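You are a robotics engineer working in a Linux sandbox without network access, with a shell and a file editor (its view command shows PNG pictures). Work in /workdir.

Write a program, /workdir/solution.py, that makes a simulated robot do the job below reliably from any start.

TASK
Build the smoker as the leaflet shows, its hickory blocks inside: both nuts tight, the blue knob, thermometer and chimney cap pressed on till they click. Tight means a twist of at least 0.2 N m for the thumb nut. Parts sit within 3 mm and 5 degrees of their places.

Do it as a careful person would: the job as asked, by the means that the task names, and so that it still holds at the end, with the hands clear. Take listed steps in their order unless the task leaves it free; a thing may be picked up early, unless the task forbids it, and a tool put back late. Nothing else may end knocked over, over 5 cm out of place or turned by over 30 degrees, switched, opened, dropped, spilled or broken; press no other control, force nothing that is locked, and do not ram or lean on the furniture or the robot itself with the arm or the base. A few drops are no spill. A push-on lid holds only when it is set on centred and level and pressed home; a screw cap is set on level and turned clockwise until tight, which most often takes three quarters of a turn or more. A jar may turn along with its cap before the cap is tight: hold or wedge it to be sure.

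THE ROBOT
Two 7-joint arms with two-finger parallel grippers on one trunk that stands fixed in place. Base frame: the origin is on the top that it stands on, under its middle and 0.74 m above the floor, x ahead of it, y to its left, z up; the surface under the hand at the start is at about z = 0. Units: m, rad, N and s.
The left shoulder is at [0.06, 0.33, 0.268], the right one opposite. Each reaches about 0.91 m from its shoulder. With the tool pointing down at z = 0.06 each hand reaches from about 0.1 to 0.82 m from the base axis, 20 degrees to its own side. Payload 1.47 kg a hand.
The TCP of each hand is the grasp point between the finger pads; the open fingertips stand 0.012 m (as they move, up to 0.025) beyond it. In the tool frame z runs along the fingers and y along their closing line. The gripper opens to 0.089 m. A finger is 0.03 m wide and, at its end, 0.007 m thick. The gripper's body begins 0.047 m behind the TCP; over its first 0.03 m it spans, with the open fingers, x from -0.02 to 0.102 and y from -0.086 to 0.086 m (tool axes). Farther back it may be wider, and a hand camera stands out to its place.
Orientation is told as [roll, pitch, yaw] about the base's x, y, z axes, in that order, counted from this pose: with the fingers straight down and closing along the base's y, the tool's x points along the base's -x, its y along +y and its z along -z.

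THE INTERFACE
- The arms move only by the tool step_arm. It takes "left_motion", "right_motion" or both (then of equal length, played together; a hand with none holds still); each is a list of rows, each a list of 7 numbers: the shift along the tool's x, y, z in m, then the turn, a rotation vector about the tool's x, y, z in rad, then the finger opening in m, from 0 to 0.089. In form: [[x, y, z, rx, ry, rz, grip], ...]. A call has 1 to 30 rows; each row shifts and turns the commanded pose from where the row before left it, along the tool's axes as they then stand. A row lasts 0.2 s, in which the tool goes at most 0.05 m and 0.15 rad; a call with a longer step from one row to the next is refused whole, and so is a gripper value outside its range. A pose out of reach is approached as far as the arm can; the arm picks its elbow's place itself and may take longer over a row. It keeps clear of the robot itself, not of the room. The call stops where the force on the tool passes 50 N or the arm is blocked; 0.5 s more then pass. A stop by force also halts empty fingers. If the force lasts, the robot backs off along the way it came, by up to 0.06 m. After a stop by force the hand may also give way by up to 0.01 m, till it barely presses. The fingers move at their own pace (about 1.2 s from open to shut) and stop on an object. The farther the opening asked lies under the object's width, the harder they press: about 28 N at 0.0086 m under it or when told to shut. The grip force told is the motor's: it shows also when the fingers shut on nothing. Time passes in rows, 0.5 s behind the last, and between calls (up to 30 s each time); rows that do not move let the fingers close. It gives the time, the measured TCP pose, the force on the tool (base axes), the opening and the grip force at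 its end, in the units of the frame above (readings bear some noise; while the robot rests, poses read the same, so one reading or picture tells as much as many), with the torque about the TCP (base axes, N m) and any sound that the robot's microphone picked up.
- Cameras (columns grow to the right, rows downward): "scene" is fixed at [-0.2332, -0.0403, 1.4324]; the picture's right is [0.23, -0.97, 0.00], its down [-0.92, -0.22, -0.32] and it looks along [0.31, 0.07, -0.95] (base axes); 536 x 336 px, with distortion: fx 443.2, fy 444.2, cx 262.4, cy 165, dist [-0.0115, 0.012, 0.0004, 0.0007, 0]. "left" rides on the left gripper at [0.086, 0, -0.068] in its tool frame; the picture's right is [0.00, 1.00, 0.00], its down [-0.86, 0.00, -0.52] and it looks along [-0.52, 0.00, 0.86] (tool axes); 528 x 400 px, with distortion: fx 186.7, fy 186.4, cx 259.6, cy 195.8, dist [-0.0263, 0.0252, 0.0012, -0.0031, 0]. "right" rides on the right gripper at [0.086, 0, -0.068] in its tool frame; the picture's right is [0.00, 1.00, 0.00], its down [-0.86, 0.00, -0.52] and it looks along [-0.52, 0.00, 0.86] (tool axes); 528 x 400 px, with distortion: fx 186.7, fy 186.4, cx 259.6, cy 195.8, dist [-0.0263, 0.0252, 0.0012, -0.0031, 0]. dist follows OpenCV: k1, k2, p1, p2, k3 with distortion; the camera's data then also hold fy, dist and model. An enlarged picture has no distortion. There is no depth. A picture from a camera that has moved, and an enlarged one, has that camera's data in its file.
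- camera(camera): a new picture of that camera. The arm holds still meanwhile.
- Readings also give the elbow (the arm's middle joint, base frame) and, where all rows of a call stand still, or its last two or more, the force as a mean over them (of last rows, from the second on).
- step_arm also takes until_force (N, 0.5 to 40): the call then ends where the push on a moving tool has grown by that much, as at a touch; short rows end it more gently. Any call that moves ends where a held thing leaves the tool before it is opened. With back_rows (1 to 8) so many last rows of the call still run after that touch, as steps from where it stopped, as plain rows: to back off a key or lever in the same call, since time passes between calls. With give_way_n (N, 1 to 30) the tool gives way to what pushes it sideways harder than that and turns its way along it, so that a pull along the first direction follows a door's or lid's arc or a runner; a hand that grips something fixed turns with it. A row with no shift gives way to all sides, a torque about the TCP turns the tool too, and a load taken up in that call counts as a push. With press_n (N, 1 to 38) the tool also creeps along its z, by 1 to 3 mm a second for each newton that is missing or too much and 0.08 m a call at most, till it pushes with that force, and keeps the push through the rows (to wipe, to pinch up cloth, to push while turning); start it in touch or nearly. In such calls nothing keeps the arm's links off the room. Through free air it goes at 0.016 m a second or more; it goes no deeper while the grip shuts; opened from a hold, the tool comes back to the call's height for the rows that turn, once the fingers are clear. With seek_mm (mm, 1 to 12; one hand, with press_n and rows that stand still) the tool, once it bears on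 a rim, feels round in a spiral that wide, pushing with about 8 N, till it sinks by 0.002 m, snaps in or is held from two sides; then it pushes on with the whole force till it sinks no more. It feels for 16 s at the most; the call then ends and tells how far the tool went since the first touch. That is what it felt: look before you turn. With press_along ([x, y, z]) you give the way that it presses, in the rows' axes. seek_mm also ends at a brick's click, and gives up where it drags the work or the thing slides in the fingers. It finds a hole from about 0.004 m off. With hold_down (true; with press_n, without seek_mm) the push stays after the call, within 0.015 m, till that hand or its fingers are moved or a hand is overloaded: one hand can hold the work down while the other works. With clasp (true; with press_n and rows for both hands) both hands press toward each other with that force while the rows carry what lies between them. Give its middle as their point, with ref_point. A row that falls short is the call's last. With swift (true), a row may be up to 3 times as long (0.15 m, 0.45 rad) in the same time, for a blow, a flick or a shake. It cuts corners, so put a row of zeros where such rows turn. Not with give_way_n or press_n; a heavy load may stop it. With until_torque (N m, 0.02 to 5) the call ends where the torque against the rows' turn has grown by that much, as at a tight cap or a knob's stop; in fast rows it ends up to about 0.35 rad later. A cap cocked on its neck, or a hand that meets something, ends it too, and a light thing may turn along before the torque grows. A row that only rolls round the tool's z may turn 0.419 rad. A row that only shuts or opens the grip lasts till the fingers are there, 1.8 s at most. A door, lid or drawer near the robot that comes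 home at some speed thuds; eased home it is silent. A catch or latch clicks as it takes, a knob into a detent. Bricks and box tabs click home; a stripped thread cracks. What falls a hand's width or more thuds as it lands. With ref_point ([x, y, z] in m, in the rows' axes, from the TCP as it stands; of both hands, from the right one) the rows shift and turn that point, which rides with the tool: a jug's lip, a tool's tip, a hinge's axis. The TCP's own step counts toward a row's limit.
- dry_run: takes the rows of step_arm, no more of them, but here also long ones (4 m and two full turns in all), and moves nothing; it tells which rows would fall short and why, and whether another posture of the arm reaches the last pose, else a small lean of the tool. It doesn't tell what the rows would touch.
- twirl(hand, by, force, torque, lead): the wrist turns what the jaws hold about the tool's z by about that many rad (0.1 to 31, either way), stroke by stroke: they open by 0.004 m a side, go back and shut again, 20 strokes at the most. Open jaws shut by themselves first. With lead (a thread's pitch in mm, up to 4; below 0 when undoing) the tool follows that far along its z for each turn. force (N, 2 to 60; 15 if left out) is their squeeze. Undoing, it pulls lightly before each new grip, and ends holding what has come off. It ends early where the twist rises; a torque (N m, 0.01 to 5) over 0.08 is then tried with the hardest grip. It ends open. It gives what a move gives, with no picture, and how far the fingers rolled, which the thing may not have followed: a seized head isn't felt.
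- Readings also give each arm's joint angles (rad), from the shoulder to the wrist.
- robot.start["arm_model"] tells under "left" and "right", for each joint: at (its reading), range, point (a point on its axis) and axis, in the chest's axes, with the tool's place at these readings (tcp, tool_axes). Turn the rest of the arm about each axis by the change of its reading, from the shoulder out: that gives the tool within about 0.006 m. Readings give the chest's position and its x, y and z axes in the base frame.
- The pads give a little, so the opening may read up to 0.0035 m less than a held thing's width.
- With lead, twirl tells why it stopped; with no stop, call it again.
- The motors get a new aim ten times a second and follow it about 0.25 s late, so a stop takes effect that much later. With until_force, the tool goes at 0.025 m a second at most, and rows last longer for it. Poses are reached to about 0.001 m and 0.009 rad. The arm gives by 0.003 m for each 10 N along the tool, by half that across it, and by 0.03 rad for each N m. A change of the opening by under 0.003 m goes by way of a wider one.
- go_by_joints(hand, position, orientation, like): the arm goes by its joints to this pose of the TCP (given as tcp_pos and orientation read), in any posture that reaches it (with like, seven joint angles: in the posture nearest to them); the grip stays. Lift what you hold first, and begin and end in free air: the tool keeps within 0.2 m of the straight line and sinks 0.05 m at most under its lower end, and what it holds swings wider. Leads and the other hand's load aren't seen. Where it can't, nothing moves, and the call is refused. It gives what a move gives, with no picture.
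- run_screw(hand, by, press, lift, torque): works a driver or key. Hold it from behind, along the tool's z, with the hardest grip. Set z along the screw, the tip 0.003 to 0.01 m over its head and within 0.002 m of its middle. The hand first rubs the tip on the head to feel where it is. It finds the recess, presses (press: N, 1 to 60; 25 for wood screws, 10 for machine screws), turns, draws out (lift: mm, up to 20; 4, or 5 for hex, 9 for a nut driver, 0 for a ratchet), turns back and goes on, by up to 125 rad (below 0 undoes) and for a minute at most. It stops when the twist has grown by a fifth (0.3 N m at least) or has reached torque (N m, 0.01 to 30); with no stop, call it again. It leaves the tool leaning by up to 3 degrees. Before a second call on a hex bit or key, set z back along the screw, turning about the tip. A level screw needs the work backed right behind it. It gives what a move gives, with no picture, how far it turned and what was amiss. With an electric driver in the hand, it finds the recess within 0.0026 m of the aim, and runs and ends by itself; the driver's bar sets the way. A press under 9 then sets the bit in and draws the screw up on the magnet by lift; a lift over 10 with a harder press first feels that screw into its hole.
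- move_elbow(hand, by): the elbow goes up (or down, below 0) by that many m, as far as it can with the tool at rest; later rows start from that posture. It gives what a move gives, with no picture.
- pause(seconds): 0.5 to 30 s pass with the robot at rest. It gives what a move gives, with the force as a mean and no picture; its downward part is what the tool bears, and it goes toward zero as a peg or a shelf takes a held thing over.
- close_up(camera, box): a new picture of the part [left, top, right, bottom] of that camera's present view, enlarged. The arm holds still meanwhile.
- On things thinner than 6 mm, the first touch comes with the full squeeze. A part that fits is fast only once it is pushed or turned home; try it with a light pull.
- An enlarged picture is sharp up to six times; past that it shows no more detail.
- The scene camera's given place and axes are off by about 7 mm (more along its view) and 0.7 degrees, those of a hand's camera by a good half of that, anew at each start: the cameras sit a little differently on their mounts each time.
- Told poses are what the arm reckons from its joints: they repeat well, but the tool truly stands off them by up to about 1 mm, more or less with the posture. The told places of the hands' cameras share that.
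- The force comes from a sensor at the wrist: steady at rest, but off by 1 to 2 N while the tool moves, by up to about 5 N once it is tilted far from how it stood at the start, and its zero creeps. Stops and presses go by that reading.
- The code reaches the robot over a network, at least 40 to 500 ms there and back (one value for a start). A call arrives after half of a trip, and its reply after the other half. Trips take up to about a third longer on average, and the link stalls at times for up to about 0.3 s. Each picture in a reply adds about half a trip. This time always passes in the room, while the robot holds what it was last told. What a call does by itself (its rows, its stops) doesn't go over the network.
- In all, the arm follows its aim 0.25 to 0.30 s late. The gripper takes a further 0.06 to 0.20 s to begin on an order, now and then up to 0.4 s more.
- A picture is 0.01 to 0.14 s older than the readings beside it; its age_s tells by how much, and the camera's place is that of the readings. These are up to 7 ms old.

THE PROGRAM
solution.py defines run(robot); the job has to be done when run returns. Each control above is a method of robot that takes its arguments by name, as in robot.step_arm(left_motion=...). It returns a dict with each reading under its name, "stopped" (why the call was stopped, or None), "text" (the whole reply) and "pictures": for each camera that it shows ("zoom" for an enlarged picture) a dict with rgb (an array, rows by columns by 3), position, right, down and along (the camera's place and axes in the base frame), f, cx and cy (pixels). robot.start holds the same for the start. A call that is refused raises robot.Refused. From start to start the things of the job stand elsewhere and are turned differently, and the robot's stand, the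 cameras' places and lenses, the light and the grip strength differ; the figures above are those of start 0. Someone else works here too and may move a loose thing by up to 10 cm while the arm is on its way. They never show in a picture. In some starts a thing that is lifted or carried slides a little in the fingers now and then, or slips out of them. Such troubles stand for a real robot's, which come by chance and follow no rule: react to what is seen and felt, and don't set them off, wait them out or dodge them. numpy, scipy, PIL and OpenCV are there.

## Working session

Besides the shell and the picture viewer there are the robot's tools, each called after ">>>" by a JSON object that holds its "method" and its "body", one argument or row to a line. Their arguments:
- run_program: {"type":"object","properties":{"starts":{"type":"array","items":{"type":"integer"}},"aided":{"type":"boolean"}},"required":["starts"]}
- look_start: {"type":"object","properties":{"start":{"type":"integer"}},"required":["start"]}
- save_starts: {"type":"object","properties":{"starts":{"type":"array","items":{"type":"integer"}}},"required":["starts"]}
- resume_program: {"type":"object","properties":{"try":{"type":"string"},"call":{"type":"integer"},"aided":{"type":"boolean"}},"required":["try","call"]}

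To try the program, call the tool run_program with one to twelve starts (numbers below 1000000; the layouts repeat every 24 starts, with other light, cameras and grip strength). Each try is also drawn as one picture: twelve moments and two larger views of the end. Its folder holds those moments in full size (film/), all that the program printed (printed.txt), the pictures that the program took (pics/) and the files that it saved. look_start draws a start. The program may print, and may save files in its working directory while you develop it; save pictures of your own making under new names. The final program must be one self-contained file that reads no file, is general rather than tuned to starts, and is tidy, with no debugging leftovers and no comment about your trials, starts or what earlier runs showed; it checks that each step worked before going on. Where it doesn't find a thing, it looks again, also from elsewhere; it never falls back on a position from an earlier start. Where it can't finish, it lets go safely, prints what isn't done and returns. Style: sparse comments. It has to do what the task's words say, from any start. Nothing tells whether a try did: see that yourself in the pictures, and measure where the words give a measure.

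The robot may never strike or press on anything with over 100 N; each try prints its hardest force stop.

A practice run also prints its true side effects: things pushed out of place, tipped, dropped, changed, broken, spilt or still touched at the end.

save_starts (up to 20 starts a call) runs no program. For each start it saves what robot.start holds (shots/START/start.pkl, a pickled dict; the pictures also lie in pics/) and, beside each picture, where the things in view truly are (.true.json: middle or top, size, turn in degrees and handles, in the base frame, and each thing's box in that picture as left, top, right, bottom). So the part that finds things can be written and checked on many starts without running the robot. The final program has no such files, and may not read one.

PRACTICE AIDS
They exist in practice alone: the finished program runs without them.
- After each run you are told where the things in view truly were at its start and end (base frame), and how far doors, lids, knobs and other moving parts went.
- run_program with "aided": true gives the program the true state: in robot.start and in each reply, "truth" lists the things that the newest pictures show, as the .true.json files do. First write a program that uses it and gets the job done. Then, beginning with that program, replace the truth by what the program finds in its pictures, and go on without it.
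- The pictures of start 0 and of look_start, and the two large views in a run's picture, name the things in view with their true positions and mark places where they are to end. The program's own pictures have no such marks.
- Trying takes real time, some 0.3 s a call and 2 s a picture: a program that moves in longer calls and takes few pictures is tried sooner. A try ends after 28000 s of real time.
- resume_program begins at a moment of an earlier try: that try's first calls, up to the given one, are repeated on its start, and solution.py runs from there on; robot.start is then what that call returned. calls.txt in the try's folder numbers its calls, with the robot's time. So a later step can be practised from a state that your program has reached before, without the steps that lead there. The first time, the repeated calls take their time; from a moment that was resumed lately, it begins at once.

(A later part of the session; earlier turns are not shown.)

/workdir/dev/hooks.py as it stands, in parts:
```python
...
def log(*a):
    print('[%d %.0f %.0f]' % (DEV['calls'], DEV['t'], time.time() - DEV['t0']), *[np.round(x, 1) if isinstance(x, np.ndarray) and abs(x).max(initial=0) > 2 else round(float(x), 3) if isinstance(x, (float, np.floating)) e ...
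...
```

```bash
cd /workdir; cat > dev/tr <<'E'
#!/bin/bash
for d in /workdir/runs/$1_start*; do echo == $d $(( ${d##*start} % 24 )); grep -h "TROUBLE\|CLOSE\|REFUSED\|not reached\|fallen\|GAVE\|SLID\|NOTE\|RELAY\|seek\|CRASH\|recentre" $d/log.txt | sed 's/  */ /g' | cut -c1-${2:-260} | head -${3:-30}; done
E
chmod +x dev/tr; dev/tr 026 250 22; dev/lc 026_start114 95 160 200 | head -50
```

```text
== /workdir/runs/026_start102 6
[61 133 370] TROUBLE the fingers missed the knob [] [314.1 104.6 31.5]
[135 256 547] PLAN block [0.144, 0.278] right lean -30 w 0.05 RELAY 2.001 0.059
[406 841 1582] PLAN nut [0.092, 0.218] right lean -20 w 0.026 RELAY 2.308 0.003
[418 863 1616] TROUBLE the right arm was stopped: it fell short [] [ 92.8 210.7 91. ]
[435 894 1662] REFUSED left it found no way there; nothing moved from [ 384.1 173.5 306.4 -3.1 -0. -3141.2] to [ 143.9 289.4 307. 0. 0. 3141.6] [[0.02, -0.27, -0.02, 2.06, -0.0, 1.35, 0.0], [0.45, -0.4, 0.0, 2.21, 0.0, 1.34, 0.45]] [0.45, -1.41, 0.0,
[437 896 1665] REFUSED left it found no way there; nothing moved from [ 253.7 235.7 377.8 -1.6 3.1 3141.2] to [ 143.9 289.4 307. 0. 0. 3141.6] [[0.02, -0.27, -0.02, 2.06, -0.0, 1.35, 0.0], [0.44, -0.86, 0.01, 2.29, 0.01, 1.71, 0.44]] [0.45, -1.41, 0.
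[437 896 1665] not reached left [0.14 0.29 0.28] None
[437 896 1668] fallen 1.67 (92 218 8) 0 | 1.21 (91 218 8) 180 | 1.18 (248 316 28) 90 | 1.18 (247 289 76) 90 | 1.14 (247 284 76) 90 | 1.12 (246 256 135) 90
[448 916 1700] CLOSE close094_nut [ 91.8 217.7 7.3] tilt 0.226 sup 0.74 hue 0.001 3 [(0, 84), (0, 84), (179, 50), (179, 51)]
[448 916 1703] PLAN nut [0.092, 0.218] right lean -20 w 0.026 RELAY 2.295 0.019
[461 945 1746] TROUBLE the right arm was stopped: it fell short [] [ 92.1 212.4 90.6]
[478 975 1794] REFUSED left it found no way there; nothing moved from [ 383.5 171.8 306.7 3.1 3.1 -3140. ] to [ 143.7 289.2 307. 0. 0. 3141.6] [[0.01, -0.27, -0.01, 2.05, -0.0, 1.36, 0.0], [0.45, -0.4, 0.0, 2.21, 0.0, 1.34, 0.46]] [0.45, -1.41, 0.0, 
[480 976 1796] REFUSED left it found no way there; nothing moved from [ 254. 235.1 378.2 7.8 0. -3138. ] to [ 143.7 289.2 307. 0. 0. 3141.6] [[0.01, -0.27, -0.01, 2.05, -0.0, 1.36, 0.0], [0.44, -0.86, 0.01, 2.29, 0.0, 1.71, 0.45]] [0.45, -1.41, 0.0, 
[480 976 1796] not reached left [0.14 0.29 0.28] None
[480 976 1800] fallen 1.67 (92 217 8) 0 | 1.20 (247 285 76) 90 | 1.20 (248 316 28) 90 | 1.18 (91 217 8) 180 | 1.18 (247 289 76) 90 | 1.11 (246 256 135) 90
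[491 997 1834] CLOSE close098_nut [ 91.8 217. 7.2] tilt 0.203 sup 0.729 hue 0.001 3 [(0, 83), (0, 83), (179, 46), (179, 46)]
[491 997 1838] PLAN nut [0.092, 0.217] right lean -20 w 0.026 RELAY 2.274 0.003
[504 1025 1886] TROUBLE the right arm was stopped: it fell short [] [ 94.5 211. 93.6]
[520 1054 1934] REFUSED left it found no way there; nothing moved from [ 383.5 172.1 306.7 1.6 3.1 3140. ] to [ 142.4 289.7 307. 0. 0. 3141.6] [[0.01, -0.27, -0.01, 2.06, 0.0, 1.35, 0.0], [0.45, -0.4, 0.0, 2.21, 0.0, 1.34, 0.45]] [0.46, -1.41, 0.0, 2
[522 1056 1938] REFUSED left it found no way there; nothing moved from [ 253.2 235.5 378.4 0. 3.1 3140. ] to [ 142.4 289.7 307. 0. 0. 3141.6] [[0.01, -0.27, -0.01, 2.06, 0.0, 1.35, 0.0], [0.44, -0.86, 0.01, 2.29, 0.01, 1.72, 0.44]] [0.46, -1.41, 0.0,
[522 1056 1938] not reached left [0.14 0.29 0.28] None
[522 1056 1941] fallen 1.65 (91 218 8) 0 | 1.20 (247 284 76) 90 | 1.18 (248 316 28) 90 | 1.17 (91 218 8) 180 | 1.15 (246 256 135) 90 | 1.14 (247 289 76) 90
== /workdir/runs/026_start114 18
[64 139 390] REFUSED left it found no way there; nothing moved from [ 119.7 135.9 139. 66. 164.8 -782.8] to [226.4 425.6 139.4 -2. 173. -0.1] [[0.05, -0.27, -0.04, 2.06, -0.01, 1.35, 0.01], [1.21, -0.76, -0.01, 2.91, 0.07, 1.15, -2.76]] [-0.44, -0.82
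[101 203 488] TROUBLE the left hand cannot take the block this way [] [193.6 293.6 104.9]
[101 203 491] PLAN block [0.152, 0.303] right lean -30 w 0.044 RELAY 2.135 0.051
[106 215 505] TROUBLE the right hand cannot take the block this way [] [192.7 293.6 105.2]
[111 226 522] TROUBLE the left hand cannot take the block this way [] [191.8 293.7 105.2]
[111 226 525] PLAN block [0.152, 0.303] right lean -30 w 0.044 RELAY 10.097 0.051
[116 237 538] TROUBLE the right hand cannot take the block this way [] [193.1 293.5 105.1]
[121 248 554] TROUBLE the left hand cannot take the block this way [] [193. 294.1 105.6]
[121 248 557] PLAN block [0.152, 0.303] right lean -30 w 0.044 RELAY 18.112 0.051
[126 259 568] TROUBLE the right hand cannot take the block this way [] [193.1 293.4 105.3]
[131 271 583] TROUBLE the left hand cannot take the block this way [] [192.6 293.8 105.2]
[131 271 586] PLAN block [0.152, 0.303] right lean -30 w 0.044 RELAY 26.071 0.051
[136 283 599] TROUBLE the right hand cannot take the block this way [] [193.2 292.8 105.1]
[141 295 612] TROUBLE the left hand cannot take the block this way [] [193.5 293.8 104.9]
[141 295 616] PLAN block [0.152, 0.303] right lean -30 w 0.044 RELAY 34.071 0.051
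[146 306 628] TROUBLE the right hand cannot take the block this way [] [192.9 294. 105.1]
[151 316 642] TROUBLE the left hand cannot take the block this way [] [192.9 294.2 105.2]
[151 316 645] PLAN block [0.153, 0.303] right lean -30 w 0.044 RELAY 42.042 0.051
[156 329 657] TROUBLE the right hand cannot take the block this way [] [193.2 293.8 105. ]
[156 329 657] GAVE UP the block could not be fitted
== /workdir/runs/026_start79 7
[123 223 557] SLID [ 2.7 0. -0.2 0. -5.6 0. ] 87.503 83.071 140.351
[408 773 1539] PLAN nut [0.101, 0.208] left lean -20 w 0.026 RELAY 1.512 0.001
== /workdir/runs/026_start83 11
[59 133 416] TROUBLE the fingers missed the knob [] [448.5 -67.8 29.2]
[175 305 668] PLAN block [0.08, 0.037] right lean 0 w 0.024 RELAY 0.127 0.016
[343 568 1059] REFUSED left it found no way there; nothing moved from [ 409.9 329.6 320. 3.1 0. -3141. ] to [ 60. 810.1 320. -0. -0. -1570.8] [[1.34, 0.24, 0.01, 2.05, 0.14, 0.52, 2.81], [0.0, -0.44, -0.0, 2.2, 0.0, 1.38, 0.0]] [-1.57, 0.0, 0.0, 1.78
[344 568 1059] REFUSED left it found no way there; nothing moved from [ 409.9 329.6 320. 3.1 0. -3141. ] to [ 353.2 623.1 366.7 -0.1 -0.4 -2355.6] [[1.34, 0.24, 0.01, 2.05, 0.14, 0.52, 2.81], [0.0, -0.44, -0.0, 2.2, 0.0, 1.38, 0.0]] [-0.78, -0.21, 0.
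[344 568 1059] not reached left [0.06 0.81 0.32] None
[345 568 1060] REFUSED left it found no way there; nothing moved from [ 409.9 329.6 320. 3.1 0. -3141. ] to [ 208.3 786.6 320. -0. -0. -1885. ] [[1.34, 0.24, 0.01, 2.05, 0.14, 0.52, 2.81], [0.0, -0.44, -0.0, 2.2, 0.0, 1.38, 0.0]] [-1.26, 0.0, 0.0, 1.
[346 568 1060] REFUSED left it found no way there; nothing moved from [ 409.9 329.6 320. 3.1 0. -3141. ] to [ 395.5 573.6 366.7 -0.1 -0.4 -2512.7] [[1.34, 0.24, 0.01, 2.05, 0.14, 0.52, 2.81], [0.0, -0.44, -0.0, 2.2, 0.0, 1.38, 0.0]] [-0.63, -0.21, 0.
[346 568 1060] not reached left [0.21 0.79 0.32] None
[347 568 1061] REFUSED left it found no way there; nothing moved from [ 409.9 329.6 320. 3.1 0. -3141. ] to [ 383.6 565.2 320. -0. -0. -2513.3] [[1.34, 0.24, 0.01, 2.05, 0.14, 0.52, 2.81], [0.0, -0.44, -0.0, 2.2, 0.0, 1.38, 0.0]] [-0.63, -0.27, 0.0, 
[348 568 1061] REFUSED left it found no way there; nothing moved from [ 409.9 329.6 320. 3.1 0. -3141. ] to [ 416.3 445.7 360.6 -0.2 -0.6 -2826.9] [[1.34, 0.24, 0.01, 2.05, 0.14, 0.52, 2.81], [0.0, -0.44, -0.0, 2.2, 0.0, 1.38, 0.0]] [-0.31, -0.34, 0.
[348 568 1061] not reached left [0.38 0.57 0.32] None
[356 590 1116] seek [ 3. -1.4 0.3 6.6 12. 0.2] [-0.6 -0.4 0. ] ['the right tool went since the first touch: [-0.0007, -0.0041, -0.0001]', 'stopped in row 5 (right hand): it sank and bears again, or is held from two sides; the commanded pose is now th
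[378 627 1196] seek [ 1.1 0.4 0.7 -2. 4. -0.7] [-0.3 -0.1 0.9] ['the left tool went since the first touch: [-0.0015, 0.0005, -0.032]', 'stopped in row 5 (left hand): it sank and bears again, or is held from two sides; the commanded pose is now the me
[424 848 1742] PLAN nut [0.137, 0.413] left lean -30 w 0.026 RELAY 0.765 0.004
[464 908 1861] seek [ 0.5 0. 8. -2. 1. -4.2] [-0.3 -0.3 0. ] ['the right tool went since the first touch: [-0.0003, -0.0004, -0.0057]', 'stopped in row 5 (right hand): it sank and bears again, or is held from two sides; the commanded pose is now the 
[489 1111 2324] seek [ 1. 0.1 1.6 8.9 -12. 2.8] [-0.7 -0.6 0.4] ['the left tool went since the first touch: [-0.0005, 0.0, -0.0037]', 'heard: snap', 'stopped in row 5 (left hand): it sank and bears again, or is held from two sides; the commanded pose
== /workdir/runs/026_start85 13
[107 203 508] seek [ 4.8 1.8 0.4 5. -0.1 4.8] [-0.5 -0.1 1.3] ['the left tool went since the first touch: [-0.002, 0.0049, -0.0099]', 'stopped in row 5 (left hand): it sank and bears again, or is held from two sides; the commanded pose is now the mea
[283 470 889] TROUBLE the lid does not sit right in the fingers [] [224. 31.2 209.7]
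[297 499 931] fallen 1.30 (247 343 32) 0 | 0.58 (245 386 32) 0 | 0.57 (285 345 32) 0
[303 510 946] CLOSE close066_lid [248.7 343.5 33.5] tilt 0.263 sup 0.676 hue 0.016 3 [(0, 374), (0, 375)]
[328 555 1018] REFUSED right it found no way there; nothing moved from [ 460. -330.2 320.2 -3.1 -7.9 3141.2] to [ 170.8 145.5 149.6 0. 0. -1047.2] [[0.0, -0.27, -0.0, 2.06, 0.0, 1.35, -0.0], [-0.28, -0.44, -0.02, 2.2, -0.01, 1.38, 0.01]] [1.34, 0.15,
[330 557 1020] REFUSED right it found no way there; nothing moved from [ 416. -49.1 279.5 0.9 3.3 -2096. ] to [ 170.8 145.5 149.6 0. 0. -1047.2] [[0.61, -0.08, 0.05, 1.99, 0.01, 1.24, -0.38], [-0.28, -0.44, -0.02, 2.2, -0.01, 1.38, 0.01]] [1.34, 0.15
[330 557 1020] not reached right [0.17 0.15 0.1 ] None
[330 557 1020] TROUBLE the right hand did not get to the spacer [] [416. -49.1 279.5]
[349 591 1084] seek [ 0.6 0.1 0.4 0. -3. -0.4] [ 0.1 -0.1 1.2] ['the left tool went since the first touch: [-0.0009, 0.0011, -0.032]', 'stopped in row 5 (left hand): it sank and bears again, or is held from two sides; the commanded pose is now the me
[392 666 1244] seek [ 1.1 0.6 1.6 -3.8 0. -9. ] [-0.2 0.2 1.3] ['the left tool went since the first touch: [-0.0011, 0.0023, -0.0116]', 'stopped in row 5 (left hand): it sank and bears again, or is held from two sides; the commanded pose is now the m
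[396 670 1260] PLAN nut [0.297, 0.16] right lean -20 w 0.026 RELAY 0.005 0.038
[479 1115 2240] seek [-1. -1.2 2. 3. 3. -2.6] [ 1. -0.4 0.6] ['the left tool went since the first touch: [0.0004, 0.0013, -0.0037]', 'heard: snap', 'stopped in row 5 (left hand): it sank and bears again, or is held from two sides; the commanded pose 
== /workdir/runs/026_start87 15
[136 299 589] seek [ 3.8 -0.7 0. 2. -0. 1.6] [0.5 0.2 0.7] ['the left tool went since the first touch: [-0.0005, 0.005, -0.0098]', 'stopped in row 5 (left hand): it sank and bears again, or is held from two sides; the commanded pose is now the measur
[154 327 623] SLID [-1.1 -0. 1.5 -0.1 37.8 0.1] 27.957 18.105 37.503
[159 339 643] seek [-1.6 -0.3 1.2 4.6 -2.2 6.7] [-0.3 -1.1 1.3] ['the right tool went since the first touch: [0.0004, -0.0019, -0.0094]', 'stopped in row 5 (right hand): it sank and bears again, or is held from two sides; the commanded pose is now th
[202 408 730] SLID [ -0. -1.2 2.7 -31.2 0.2 0. ] 72.879 31.481 56.436
[203 416 741] seek [ 0.3 -0.5 3.1 -28.2 5.2 -4.4] [ 1.1 -2.3 -1.3] []
[210 424 756] SLID [ 0. 2. -2.8 34.3 -0.2 -0. ] 72.879 18.448 57.752
[262 520 906] seek [ 0.3 0. 18.7 -9. -2.1 0.1] [-1. 0.5 2.8] []
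[264 524 914] SLID [ 0.1 -9.9 5.8 -390.3 -3.7 -0. ] 78.398 27.668 100.868
[270 531 931] TROUBLE the grate does not go into its place [] [320.4 -25.8 158.2]
[285 560 969] fallen 1.45 (493 187 12) 0 | 1.14 (505 185 12) 0 | 1.13 (480 189 12) 0 | 0.98 (517 183 12) 0 | 0.95 (468 192 12) 0 | 0.93 (344 305 14) 0
[293 578 998] CLOSE close062_grate [492.6 187.4 13. ] tilt 0.376 sup 0.731 hue 0.15 3 [(0, 688), (0, 688), (2, 363), (6, 270), (0, 414), (0, 414), (2, 252), (3, 173), (1, 292), (3, 227)]
[401 781 1359] seek [ 0.9 -0.2 0.7 -3. 0. 2.8] [ 0.2 -0.3 -0.1] ['the right tool went since the first touch: [-0.0009, -0.0008, -0.0453]', 'stopped in row 5 (right hand): it sank and bears again, or is held from two sides; the commanded pose is now t
== /workdir/runs/026_start88 16
[309 532 988] seek [ 0.1 -0.4 0.1 -0. 6. -2.9] [-0.2 -0.1 1. ] ['the left tool went since the first touch: [-0.0005, 0.0012, -0.0322]', 'stopped in row 5 (left hand): it sank and bears again, or is held from two sides; the commanded pose is now the m
[331 569 1070] seek [ 0.8 2.5 0.2 -3. 21. 3.7] [ 4.2 -1. -0.5] ['the left tool went since the first touch: [-0.0033, -0.0008, -0.0001]', 'stopped in row 5 (left hand): it sank and bears again, or is held from two sides; the commanded pose is now the 
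[379 802 1626] PLAN nut [0.113, 0.215] left lean -20 w 0.026 RELAY 1.586 0.009
== /workdir/runs/026_start98 2
[163 320 657] TROUBLE the left arm was stopped: it fell short [] [ 127.8 -183.9 103.5]
[179 350 694] fallen 1.28 (124 -186 14) 0 | 1.02 (123 -186 12) 90 | 0.78 (222 47 22) 90 | 0.68 (130 -179 12) 90 | 0.68 (-43 -277 14) 0 | 0.65 (219 49 12) 90
[185 364 712] CLOSE close030_block [ 123.8 -186.8 13.6] tilt 1.015 sup 0.679 hue 0.004 3 [(1, 102), (1, 102), (90, 52), (89, 55), (85, 41), (91, 55), (1, -14), (0, -8), (90, -22), (86, -21), (91, 55), (90, 52), (92, 29), (89, 54), (96, -31), (101, -1
[287 550 958] TROUBLE the fingers missed the grate [] [445.3 463.2 32. ]
[421 938 1777] PLAN nut [0.009, 0.222] right lean -20 w 0.026 RELAY 2.807 0.074
== 026_start114
[97 196 478] fit011_measure_wood_pan [-0.5 0.1 0. 0. 0. 2.3] sup 0.848 col 0.007
[97 196 478] STEP 2
[97 196 480] PLAN block [0.152, 0.303] left lean -30 w 0.044 direct 2.729 3.51
[100 203 487] fit012_measure_block [ 0.45 0.37 0. 0. 0. -0.69] sup 0.703 col 0.012
[101 203 488] TROUBLE the left hand cannot take the block this way [] [193.6 293.6 104.9]
[101 203 491] PLAN block [0.152, 0.303] right lean -30 w 0.044 RELAY 2.135 0.051
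[101 203 492] make way left 0.001 0.264 [0.34 0.54 0.32]
[105 215 505] fit013_measure_block [1.3 0.2 0. 0. 0. 8. ] sup 0.682 col 0.014
[106 215 505] TROUBLE the right hand cannot take the block this way [] [192.7 293.6 105.2]
[106 215 510] PLAN block [0.151, 0.303] left lean -30 w 0.044 direct 11.068 3.51
[106 215 510] make way right 0.001 0.27 [ 0.46 -0.33 0.32]
[110 226 521] fit014_measure_block [ -1.6 -0.3 0. 0. 0. -10.9] sup 0.712 col 0.01
[111 226 522] TROUBLE the left hand cannot take the block this way [] [191.8 293.7 105.2]
[111 226 525] PLAN block [0.152, 0.303] right lean -30 w 0.044 RELAY 10.097 0.051
[111 226 526] make way left 0.002 0.264 [0.34 0.54 0.32]
[115 237 538] fit015_measure_block [ 1.4 0.5 0. 0. 0. 10.2] sup 0.694 col 0.02
[116 237 538] TROUBLE the right hand cannot take the block this way [] [193.1 293.5 105.1]
[116 237 542] PLAN block [0.151, 0.303] left lean -30 w 0.044 direct 19.03 3.51
[116 237 542] make way right 0.001 0.27 [ 0.46 -0.33 0.32]
[120 248 553] fit016_measure_block [-1.2 -0.3 0. 0. 0. -9.4] sup 0.716 col 0.011
[121 248 554] TROUBLE the left hand cannot take the block this way [] [193. 294.1 105.6]
[121 248 557] PLAN block [0.152, 0.303] right lean -30 w 0.044 RELAY 18.112 0.051
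[121 248 558] make way left 0.002 0.264 [0.34 0.54 0.32]
[125 259 567] fit017_measure_block [1. 0.3 0. 0. 0. 4.4] sup 0.684 col 0.027
[126 259 568] TROUBLE the right hand cannot take the block this way [] [193.1 293.4 105.3]
[126 259 571] PLAN block [0.151, 0.303] left lean -30 w 0.044 direct 26.933 3.51
[126 259 571] make way right 0.001 0.27 [ 0.46 -0.33 0.32]
[130 271 582] fit018_measure_block [-1.1 -0.3 0. 0. 0. -6.7] sup 0.698 col 0.017
[131 271 583] TROUBLE the left hand cannot take the block this way [] [192.6 293.8 105.2]
[131 271 586] PLAN block [0.152, 0.303] right lean -30 w 0.044 RELAY 26.071 0.051
[131 271 587] make way left 0.001 0.264 [0.34 0.54 0.32]
[135 283 598] fit019_measure_block [ 1.1 0.3 0. 0. 0. 12.9] sup 0.716 col 0.017
[136 283 599] TROUBLE the right hand cannot take the block this way [] [193.2 292.8 105.1]
[136 283 602] PLAN block [0.151, 0.303] left lean -30 w 0.044 direct 34.949 3.51
[136 283 602] make way right 0.002 0.27 [ 0.46 -0.33 0.32]
[140 295 612] fit020_measure_block [-1.3 -0.6 0. 0. 0. -9.5] sup 0.724 col 0.027
[141 295 612] TROUBLE the left hand cannot take the block this way [] [193.5 293.8 104.9]
[141 295 616] PLAN block [0.152, 0.303] right lean -30 w 0.044 RELAY 34.071 0.051
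[141 295 616] make way left 0.001 0.264 [0.34 0.54 0.32]
[145 306 627] fit021_measure_block [1.7 0.5 0. 0. 0. 7.6] sup 0.699 col 0.032
[146 306 628] TROUBLE the right hand cannot take the block this way [] [192.9 294. 105.1]
[146 306 631] PLAN block [0.151, 0.303] left lean -30 w 0.044 direct 43.02 3.51
[146 306 631] make way right 0.001 0.27 [ 0.46 -0.33 0.32]
[150 316 641] fit022_measure_block [-1.9 -0.6 0. 0. 0. -6.6] sup 0.744 col 0.01
[151 316 642] TROUBLE the left hand cannot take the block this way [] [192.9 294.2 105.2]
[151 316 645] PLAN block [0.153, 0.303] right lean -30 w 0.044 RELAY 42.042 0.051
[151 316 646] make way left 0.001 0.264 [0.34 0.54 0.32]
[155 329 657] fit023_measure_block [1.7 0.7 0. 0. 0. 5.3] sup 0.651 col 0.036
[156 329 657] TROUBLE the right hand cannot take the block this way [] [193.2 293.8 105. ]
```

```bash
cd /workdir && wc -l src/*.py dev/hooks.py && cat dev/opt.txt && cat src/f_arm.py
```

```text
   99 src/a_base.py
  138 src/b_shape.py
  162 src/c_parts.py
  181 src/d_view.py
  160 src/e_find.py
  225 src/f_arm.py
  232 src/g_table.py
  567 src/h_job.py
   94 dev/hooks.py
 1858 total
{}


# ---------------------------------------------------------------- the arms

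MOUNT = twist([0.0865, 0, -0.068, -0.4255, -0.4255, 1.5285])
PILLAR = Shape().barrel(128, 0, 12).barrel(96, 0, 320).solid(70, 60, 0, 45, x=-75)
SHORT = "it fell short"
MAST = (Shape().barrel(120, 0, 1500), pose(x=-0.075))


def tip_depth(width):
    return np.sqrt(0.055 ** 2 - (width / 2 - 0.008) ** 2) - 0.0294


@lru_cache(maxsize=None)
def gripper(width_mm):
    """The gripper's shape in the tool frame, and points on it."""
    s, tip, half = Shape(), tip_depth(width_mm * MM) / MM, width_mm / 2
    for side in (-1, 1):
        for across, thick, start, end in ((31, 7.5, 0, 40), (16, 14, 8, 40), (30, 20, 40, 55), (30, 36, 50, 65),
                                          (30, 53, 60, 85)):
            s.solid(across, thick, tip - end, tip - start, y=side * (half + thick / 2))
    s.solid(50, 104, -100, -47, x=5).solid(76, 104, -190, -100).solid(25, 34, -122, -82, x=-45)
    camera = Shape().solid(38, 32, -100, -62, x=91).solid(35, 32, -125, -90, x=55)
    return s, np.vstack([s.skin(), camera.skin()])


class Chain:
    """An arm's kinematics."""

    def __init__(self, model, chest):
        self.rest, self.limits = np.array(model["at"]), np.array(model["range"]).T
        self.points = apply(chest, model["point"])
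        axes = np.array(model["axis"]) @ chest[:3, :3].T
        self.axes = axes / norm(axes)[:, None]
        self.tool = chest @ twist([*model["tcp"], *Rotation.from_matrix(np.transpose(model["tool_axes"])).as_rotvec()])
        self.shoulder = self.points[0]

    def forward(self, q):
        """The tool's pose, and the points and axes of the joints."""
        T, points, axes = np.eye(4), [], []
        for point, axis, angle in zip(self.points, self.axes, q - self.rest):
            points.append(apply(T, point))
            axes.append(T[:3, :3] @ axis)
            turn = twist([0, 0, 0, *(axis * angle)])
            turn[:3, 3] = point - turn[:3, :3] @ point
            T = T @ turn
        return T @ self.tool, np.array(points), np.array(axes)

    def solve(self, T):
        """The posture that reaches this pose with the elbow straight up, or None."""
        wrist = apply(T, [0, 0, -0.25]) - self.shoulder
        bearing, sense = np.arctan2(wrist[1], wrist[0]), self.axes[0, 2]
        if norm(wrist) > 0.74:
            return None
        q = np.array([sense * bearing, 0, 0, 2, 0, 1.2, wrap(sense * (bearing - yaw_of(T)))])
        for _ in range(25):
            now, points, axes = self.forward(q)
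            error = np.r_[T[:3, 3] - now[:3, 3], cv2.Rodrigues(T[:3, :3] @ now[:3, :3].T)[0].ravel()]
            if norm(error) < 2e-4:
                q[6] = wrap(q[6])
                return q if self.room(q) > 0.03 else None
            J = np.delete(np.c_[np.cross(axes, now[:3, 3] - points), axes].T, 2, 1)
            step = np.linalg.solve(J.T @ J + 1e-5 * np.eye(6), J.T @ error)
            q += np.insert(step, 2, 0) / max(1, 2 * abs(step).max())
        return None

    def eased(self, T):
        """The pose moved to where the hand has room to turn: at half reach, and not far round to the side."""
        bearing = np.arctan2(*(T[:2, 3] - self.shoulder[:2])[::-1])
        easy = np.clip(bearing, -1.0, 1.0)
        return pose(*self.shoulder[:2], 0, easy) @ pose(0.36, yaw=-bearing) @ pose(*-T[:2, 3]) @ T

    def room(self, q):
        """How far (rad) the posture is from the joints' limits and from the stretched arm."""
        return min((q - self.limits[0]).min(), (self.limits[1] - q).min(), (q[3] - 0.55) / 2)

    def off_pillars(self, T):
        """How far the hand is from the zones that the robot keeps free around its pillars and its trunk."""
        hand = apply(T, [[0, 0.044, -0.004], [0, -0.044, -0.004], [0.08, 0, -0.072]])
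        beside = np.c_[hand[:, 0] - self.shoulder[0], abs(hand[:, 1]) - abs(self.shoulder[1]), hand[:, 2]]
        return np.min([norm(beside[:, :2]) - 0.096, norm(beside - [0.007, 0, 0.064]) - 0.102,
                       norm(hand - [0, 0, 0.048]) - 0.073])

    def off_other_arm(self, q):
        """Roughly how far the forearm and the hand are from the zone kept free around the other shoulder."""
        bones = self.bones(q)
        away = norm(bones[:, :2] - self.shoulder[:2] * [1, -1])
        return min(away[:16].min() - 0.175, away[16:][bones[16:, 2] > 0.11].min(initial=1) - 0.145)

    def bones(self, q):
        """Points along the arm, from near the elbow to the fingers and the camera."""
        T, points, _ = self.forward(q)
        stops = [(points[1] + points[3]) / 2, points[3], points[5], points[6], T[:3, 3], apply(T, MOUNT[:3, 3])]
        return np.vstack([np.linspace(a, b, 5) for a, b in zip(stops, stops[1:])])

    def underside(self, q):
        """Points under and ahead of the forearm and the wrist."""
        bones = self.bones(q)[7:15]
        return np.vstack([bones + [0, 0, -0.06], bones + [0.05, 0, -0.035]])


class Arm:
    def __init__(self, robot, side):
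        self.robot, self.side, self.outward = robot, side, 1 if side == "left" else -1
        chest = pose(*robot.start["chest position"])
        chest[:3, :3] = np.transpose(robot.start["chest axes"])
        self.chain = Chain(robot.start["arm_model"][side], chest)
        self.lens = robot.start["pictures"][side]
        self.heard = ""
        self.read(robot.start)
        self.aim, self.opening = self.T, WIDEST
        self.shift, self.correction, self.mount, self.wood = np.eye(4), np.eye(4), MOUNT, None
        self.sittings, self.setbacks = [], []
        self.calibrated = False
        self.load = self.carry = self.hold = self.evidence = None

    def read(self, reply):
        self.T = pose(*reply[self.side + "_tcp_pos"])
        self.T[:3, :3] = Rotation.from_euler("xyz", reply[self.side + "_orientation"]).as_matrix() @ DOWN[:3, :3]
        self.q = np.array(reply[self.side + "_joint angles"])
        self.width = reply[self.side + "_grip_width"]
        self.force = np.array(reply[self.side + "_contact_force"])
        self.stopped, self.text = reply["stopped"], reply["text"]
        self.heard += " ".join(line for line in self.text.splitlines() if line.startswith("heard"))

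    def holds(self):
        width = self.carry.grip.width
        return max(width - 3.7 * MM, 1.2 * MM) < self.width < width + 2.5 * MM

    def load_pose(self):
        return self.T @ self.hold

    def bulk(self):
        """Points on the gripper and its load, in the tool frame."""
        points = gripper(round(self.width / MM))[1]
        return np.vstack([points, apply(self.hold, self.load.shape.skin())]) if self.load else points

    def rows(self, moves, **options):
        rows = [[*map(float, move), float(self.opening)] for move in moves]
        self.read(self.robot.step_arm(**{self.side + "_motion": rows}, **options))

    def can_glide(self, *poses):
        rows = [[*untwist(inv(a) @ b).tolist(), float(self.opening)] for a, b in zip((self.aim, *poses), poses)]
        return "fall short" not in self.robot.dry_run(**{self.side + "_motion": rows})["text"]

    def glide(self, T, pace=0.025, **options):
        """Goes straight to a pose; tells whether it got there."""
        whole = untwist(inv(self.aim) @ T)
        n = min(int(max(norm(whole[:3]) / pace, norm(whole[3:]) / 0.1)) + 1, 30)
        self.rows([np.r_[whole[:3] @ twist(whole * k / n)[:3, :3], whole[3:]] / n for k in range(n)], **options)
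        if not self.stopped and norm(self.T[:3, 3] - T[:3, 3]) > 5 * MM + 0.5 * MM * options.get("until_force", 0):
            self.stopped = SHORT
        if self.stopped:
            gone = apply(inv(self.aim), self.T[:3, 3]) @ whole[:3] / (whole[:3] @ whole[:3] + 1e-12)
            T = self.aim @ twist(whole * gone) if "until_force" in options else self.T
        self.aim = T
        return not self.stopped

    def hop(self, T, may_split=True):
        """Goes to a pose by the joints; tells whether it got there."""
        posture = self.chain.solve(T)
        if posture is None:
            raise Trouble("a pose is out of reach")
        angles = Rotation.from_matrix((T @ DOWN)[:3, :3]).as_euler("xyz")
        try:
            self.read(self.robot.go_by_joints(hand=self.side, position=T[:3, 3].tolist(), orientation=angles.tolist(),
                                              like=posture.tolist()))
        except self.robot.Refused as refusal:
            log_refusal(self, T, refusal)  #D
            if not may_split:
                raise Trouble(f"the {self.side} arm found no way") from refusal
            halfway = self.chain.forward((self.q + posture) / 2)[0]
            return self.hop(at_height(halfway, max(halfway[2, 3], T[2, 3]) + 0.04), False) and self.hop(T, False)
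        self.aim = self.T if self.stopped else T
        return not self.stopped

    def seek(self):
        self.rows(np.zeros((5, 6)), press_n=8, seek_mm=3, press_along=(-self.T[2, :3]).tolist())
        self.aim = self.T

    def jiggle(self):
        """Circles outward and back with a light push downward."""
        turn = np.linspace(0, 8 * PI, 29)
        radius = 2.5 * MM * np.sin(turn / 8)
        path = np.c_[radius * np.cos(turn), radius * np.sin(turn), 0 * turn] @ self.aim[:3, :3]
        self.rows(np.diff(np.c_[path, 0 * path], axis=0), press_n=3, press_along=(-self.T[2, :3]).tolist())
        self.aim = self.T

    def twirl(self, by, **options):
        self.read(self.robot.twirl(hand=self.side, by=by, **options))
        self.aim = self.T

    def fingers(self, opening):
        self.opening = opening
        self.rows(np.zeros((2, 6)))

    def correct_camera(self, correction):
        """Takes on a correction of the camera's pose, and ties that pose to the tool's readings."""
        levers = np.vstack([np.c_[-np.eye(2), tool[:2, :3]] for tool, _ in self.sittings])
        offsets = np.concatenate([(camera - tool @ MOUNT)[:2, 3] for tool, camera in self.sittings])
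        self.shift = pose(*np.linalg.lstsq(levers[:, :4], offsets, rcond=None)[0][:2])
        told = np.mean([untwist(inv(tool) @ self.shift @ camera) for tool, camera in self.sittings], 0)
        self.correction, self.mount, self.calibrated = correction, twist(told) @ correction, True

    def view(self, box, blinds):
        picture = self.robot.close_up(camera=self.side, box=[int(edge) for edge in box])["pictures"]["zoom"]
        axes = Rotation.from_matrix(np.c_[picture["right"], picture["down"], picture["along"]])
        T = self.shift @ twist([*picture["position"], *axes.as_rotvec()]) @ self.correction
        if self.calibrated:
            self.T = T @ inv(self.mount)
        else:
            self.sittings.append((self.T, T))
        return View(picture, T, [(gripper(round(self.width / MM))[0], self.T), *blinds], self.wood)

    def view_of(self, points, blinds, margin=8 * MM):
        """An enlarged picture of these points."""
        lens, size = self.lens, np.array(self.lens["rgb"].shape[1::-1])
        seen = apply(inv(self.T @ self.mount), points)
        depth = np.maximum(seen[:, 2:], 0.02)
        uv, rim = seen[:, :2] / depth * lens["f"] + [lens["cx"], lens["cy"]], margin * lens["f"] / depth
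        low, high = np.clip((uv - rim).min(0), 0, size), np.clip((uv + rim).max(0), 0, size)
        half = size / 2 * max(((high - low) / size).max(), 0.17)
        middle = np.clip((low + high) / 2, half, size - half)
        return self.view([*(middle - half), *(middle + half)], blinds)
```

```bash
cd /workdir && cat src/g_table.py
```

```text
# ---------------------------------------------------------------- what stands where

class Table:
    """The parts, the robot's own pillars, and hills that stand in for everything that is not bare table."""

    LOW, HIGH, CELL = np.array([-0.12, -0.96]), np.array([0.78, 0.96]), 6 * MM

    def __init__(self, arms):
        self.fixtures = [MAST] + [(PILLAR, pose(*arm.chain.shoulder[:2])) for arm in arms]
        self.loose, self.smoker = [], []
        cells = np.indices(np.rint((self.HIGH - self.LOW) / self.CELL).astype(int))
        self.spots = self.LOW + (np.moveaxis(cells, 0, -1) + 0.5) * self.CELL
        self.hills = np.where(self.spots[..., 0] > 0.62, 0.3, 0.1)
        self.bare, self.elbow_room = np.zeros(self.hills.size, bool), np.zeros(self.hills.shape)

    def solids(self, but=None):
        return [(thing.shape, thing.T) for thing in self.loose + self.smoker if thing is not but]

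    def whole(self, base):
        """The shape of the smoker as far as it is built, in the frame of one of its parts."""
        whole = Shape()
        for part in self.smoker:
            whole.add(part.shape, apply(inv(base.T), part.T[:3, 3]))
        return whole

    def move_smoker(self, move):
        for part in self.smoker:
            part.T = move @ part.T

    def missing(self):
        known = [thing.kind for thing in self.loose + self.smoker]
        return [kind for kind in KIT if known.count(kind) < kind.count]

    def bears(self, thing):
        """Whether the thing lies on the table, with bare top on most sides."""
        turn = np.arange(16) * PI / 8
        around = thing.middle() * [1, 1, 0] + (thing.kind.radius + 0.015) * np.c_[np.cos(turn), np.sin(turn), 0 * turn]
        return (self.over_hills(around) > -0.12).mean() > 0.6

    def enter(self, sightings):
        """Takes in the surest sightings; a sure one replaces what was thought to lie there."""
        fresh = []
        for score, new in 2 * sorted(sightings, key=lambda sighting: -sighting[0]):
            if score < 0.76 or not self.bears(new) or any(new.meets(other) for other in fresh + self.smoker):
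                continue
            others = [old for old in self.loose if not new.meets(old)]
            wanted = sum(other.kind is new.kind for other in others + self.smoker) < new.kind.count
            if wanted and (score > 1 or others == self.loose):
                self.loose = others
                (self.smoker if new.kind is FIREBOX else self.loose).append(new)
                fresh.append(new)

    def fallen(self, kind, views, low, high):
        """How a fallen part may lie in these bounds, on the table or on another part; the likeliest first."""
        parts, charts = self.loose + self.smoker, [Chart(views, low, high)]
        for part in parts:
            place, radius = part.T[:2, 3], part.kind.radius
            if part.kind.large and (np.clip(place, low, high) == place).all():
                floor = part.T[2, 3] + np.median(part.kind.face[:, 2])
                charts.append(Chart(views, place - radius, place + radius, floor))
        found = [sighting for chart in charts for rest in kind.rests() for sighting in chart.sightings(kind, rest)]
        alike = [part for part in parts if part.kind is kind or not (part.kind.large or kind.large)]
        found = [(score, new) for score, new in found if score > 0.55 and self.bears(new)
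                 and self.hidden(new, new.T, new.middle() + [0, 0, 1]) < 0.5
                 and all(shape.gaps(apply(inv(T), [new.middle()]))[0] > 20 * MM for shape, T in self.fixtures)
                 and all(part.shape.gaps(apply(inv(part.T), [new.middle()]))[0] > 3 * MM for part in alike)]
        log_fallen(found)  #D
        return [new for _, new in sorted(found, key=lambda sighting: -sighting[0])]

    def map_out(self, views):
        points = np.c_[self.spots.reshape(-1, 2), np.zeros(self.hills.size)]
        for view in views:
            tones = view.tones(view.project(points)[0].reshape(*self.hills.shape, 2)).reshape(-1, 3)
            self.bare |= view.shows(points) & (norm((tones - view.wood)[:, 1:]) < 0.1)
        for shape, T in self.solids() + self.fixtures:
            self.bare |= shape.gaps(apply(inv(T), points)) < 12 * MM
        patches, _ = ndimage.label(ndimage.median_filter(self.bare.reshape(self.hills.shape), 5))
        bare = patches == np.argmax(np.bincount(patches.ravel())[1:]) + 1
        depth = ndimage.distance_transform_edt(~bare, sampling=(1, 2.5)) * self.CELL
        self.hills = np.where(bare, 0, np.minimum(0.05 + 2 * depth, 0.3))
        self.elbow_room = ndimage.distance_transform_edt(bare) * self.CELL

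    def over_hills(self, points):
        cells = np.clip(((points[:, :2] - self.LOW) / self.CELL).astype(int), 0, np.array(self.hills.shape) - 1)
        hills = self.hills[tuple(cells.T)]
        return np.where(hills > 0, points[:, 2] - hills, 1)

    def gaps(self, points, but=None, enough=0.05):
        """Each point's distance from the parts, and from the margin that the robot keeps around itself."""
        gaps = np.full(len(points), enough)
        for solids, margin in ((self.solids(but), 0), (self.fixtures, 0.015)):
            for shape, T in solids:
                near = norm(points[:, :2] - T[:2, 3]) < shape.reach() + enough + margin
                near &= points[:, 2] < T[2, 3] + shape.top() + enough + margin
                if near.any():
                    gaps[near] = np.minimum(gaps[near], shape.gaps(apply(inv(T), points[near])) - margin)
        return gaps

    def hidden(self, thing, T, eye):
        """The share of a part at this pose that other things hide from an eye."""
        points = apply(T, thing.shape.points[::5])
        hidden = np.zeros(len(points), bool)
        for shape, place in self.solids(thing) + self.fixtures:
            if apart(place, T) < shape.reach() + 0.12:
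                hidden |= shape.hides(apply(inv(place), points), apply(inv(place), eye), MM)
        return hidden.mean()

    def free_spots(self, thing):
        spots = self.spots[::5, ::5][self.elbow_room[::5, ::5] > thing.kind.radius + 0.02]
        room = thing.kind.radius + 0.025
        return spots[self.gaps(np.c_[spots, np.zeros(len(spots))], thing, room) >= room]


class Carry:
    """Who takes a part how, from which of its like poses to which."""

    def __init__(self, arm, grip, lean):
        self.arm, self.grip, self.lean, self.tool = arm, grip, lean, grip.tool(lean)
        self.cost = grip.cost + abs(lean) * 3 + lean ** 2 * 12
        self.opening = grip.width + 5 * MM
        self.source = self.target = None

    def strain(self, table, thing, T):
        """How awkward it is to have the hand on the part at this pose."""
        tool, chain = T @ self.tool, self.arm.chain
        q = chain.solve(tool)
        if q is None or chain.solve(backed(raised(tool, 0.03), 0.07)) is None:
            return np.inf
        hand = gripper(round(self.opening / MM))[1]
        points = apply(tool, hand)
        room = min(chain.off_other_arm(q), *(4 * chain.off_pillars(passed) for passed in (
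            tool, raised(tool, 0.03), backed(tool, 0.03), backed(tool, 0.07))))
        if room < 0 or points[hand[:, 2] < -0.03, 2].min() < 6 * MM:
            return np.inf
        if tool[2, 2] > -0.99:
            points = np.vstack([points, *(apply(backed(tool, back), hand[::3]) for back in (0.035, 0.07))])
        gap = table.gaps(points, thing, 12 * MM).min() / MM
        into_hills = -table.over_hills(np.vstack([points, chain.underside(q)])).min()
        setbacks = sum(8 - 6 * min(norm(untwist(inv(failed) @ tool)[3:]), 1)
                       for failed in self.arm.setbacks if apart(failed, tool) < 0.07)
        hidden = table.hidden(thing, T, apply(tool, MOUNT[:3, 3]))
        return (setbacks + 8 * hidden ** 2 + (12 - gap) ** 2 / 30 + 8 * max(1.5 - gap, 0) + 0.1 * abs(q[6])
                + np.clip(into_hills / 0.01, 0, 20) + 8 * max(0.25 - chain.room(q), 0) + 30 * max(0.07 - room, 0))

    def widen(self, table, thing, T):
        """Chooses the opening: as wide as the neighbours of the part allow."""
        for spare in (10, 8, 6, 4.5):
            self.opening = self.grip.width + spare * MM
            if table.gaps(apply(T @ self.tool, gripper(round(self.opening / MM))[1]), thing).min() > 2 * MM:
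                break
        return self.opening

    def easiest(self, table, thing, T, turns=None):
        return cheapest((self.strain(table, thing, T @ turn), T @ turn) for turn in turns or thing.kind.turns)


TOO_HARD = 60
ALL_ROUND = [pose(yaw=yaw) for yaw in np.arange(12) * PI / 6]


def handy_spots(table, thing, arms):
    def trouble(spot):
        stretch = sum(abs(norm(spot - arm.chain.shoulder[:2]) - 0.4) for arm in arms)
        return stretch + 0.3 * norm(spot - thing.T[:2, 3]) + 2 * max(0.25 - spot[0], 0)

    return sorted(table.free_spots(thing), key=trouble)


def plan(table, arms, thing, seat, upright):
    """The easiest carry to the seat, or else to a free spot from which the seat can be reached; and which it is."""
    if thing.tipped():
        return plan_righting(table, arms, thing), False
    picks, places, best = [], [], (TOO_HARD, None)
    for lean in np.radians([0, 10, -10, 20, -20, 30, -30, 40, -40, 50, -50]):
        for carry in (Carry(arm, grip, lean) for arm in arms for grip in thing.kind.grips):
            if carry.cost > best[0]:
                continue
            pick, carry.source = carry.easiest(table, thing, thing.T)
            place, carry.target = (np.inf, None) if upright and lean else carry.easiest(table, thing, seat)
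            picks.append((carry.cost + pick, carry))
            places.append((carry.cost + place, carry))
            best = cheapest([best, (carry.cost + pick + place, carry)])
    (pick, first), (place, second) = cheapest(picks), cheapest(places)
    if pick + place + 4 < best[0]:
        for spot in handy_spots(table, thing, (first.arm, second.arm))[:12]:
            down, T = first.easiest(table, thing, pose(*spot), ALL_ROUND)
            if down + second.easiest(table, thing, T)[0] < 3:
                first.target = T
                return first, False
    return best[1], True


def plan_righting(table, arms, thing):
    """A carry that takes a tipped part with the hand leaning one way, and sets it down leaning the other way."""
    skin, middle, top = thing.shape.skin(), thing.middle(), thing.T[:3, 2]
    floor, picks = max(apply(thing.T, skin)[:, 2].min() + 2 * MM, middle[2] - 11 * MM, 2 * MM), []
    for heading in ALL_ROUND if top[2] < -0.97 else [pose(yaw=np.arctan2(top[1], top[0]))]:
        lying = inv(pose(*middle[:2]) @ heading) @ thing.T
        across = np.ptp(apply(lying, skin)[:, 1])
        width = cheapest((abs(grip.width - across), grip.width) for grip in thing.kind.grips)[1]
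        for arm, side, lean in product(arms, (1, -1), (-0.4, 0, 0.2, 0.4, 0.55, 0.7, 0.85)):
            carry = Carry(arm, Grip(width / MM, floor / MM, np.arccos(side)), side * lean)
            carry.tool, carry.source = inv(lying) @ carry.tool, thing.T
            wanted = min(tilt_of(thing.T), 1.3)
            roll = min(wanted, lean + 0.75)
            rolled = twist([0, 0, 0, 0, -roll, 0]) @ raised(lying, -middle[2])
            cost = carry.strain(table, thing, thing.T) + 12 * (wanted - roll) + 4 * abs(lean - 0.4 * roll)
            picks.append((cost, carry, raised(rolled, -apply(rolled, skin)[:, 2].min())))
    best = (TOO_HARD, None, None)
    for cost, carry, rolled in sorted(picks, key=lambda pick: pick[0])[:12]:
        for spot in handy_spots(table, thing, [carry.arm])[:40:4]:
            if best[0] > cost + 2:
                places = (pose(*spot) @ turn @ rolled for turn in ALL_ROUND)
                best = cheapest([best, *((cost + carry.strain(table, thing, T), carry, T) for T in places)])
    _, carry, target = best
    if carry:
        carry.target = target
    return carry


def viewpoints(table, arms, thing):
    """An arm and poses of its tool, the easiest first, from which its camera sees a part well."""
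    over = Grip(30, 55 + 0.5 * thing.kind.radius / MM)
    stand_in, options = Thing(thing.kind, pose(*thing.middle())), []
    for arm, lean, turn in product(arms, (0, 0.45, -0.45, -0.7), ALL_ROUND):
        carry, T = Carry(arm, over, lean), stand_in.T @ turn
        options.append((carry.cost + carry.strain(table, stand_in, T), arm, T @ carry.tool))
    options.sort(key=lambda option: option[0])
    best = options[0][1]
    return best, [T for strain, arm, T in options if arm is best and strain < 15]
```

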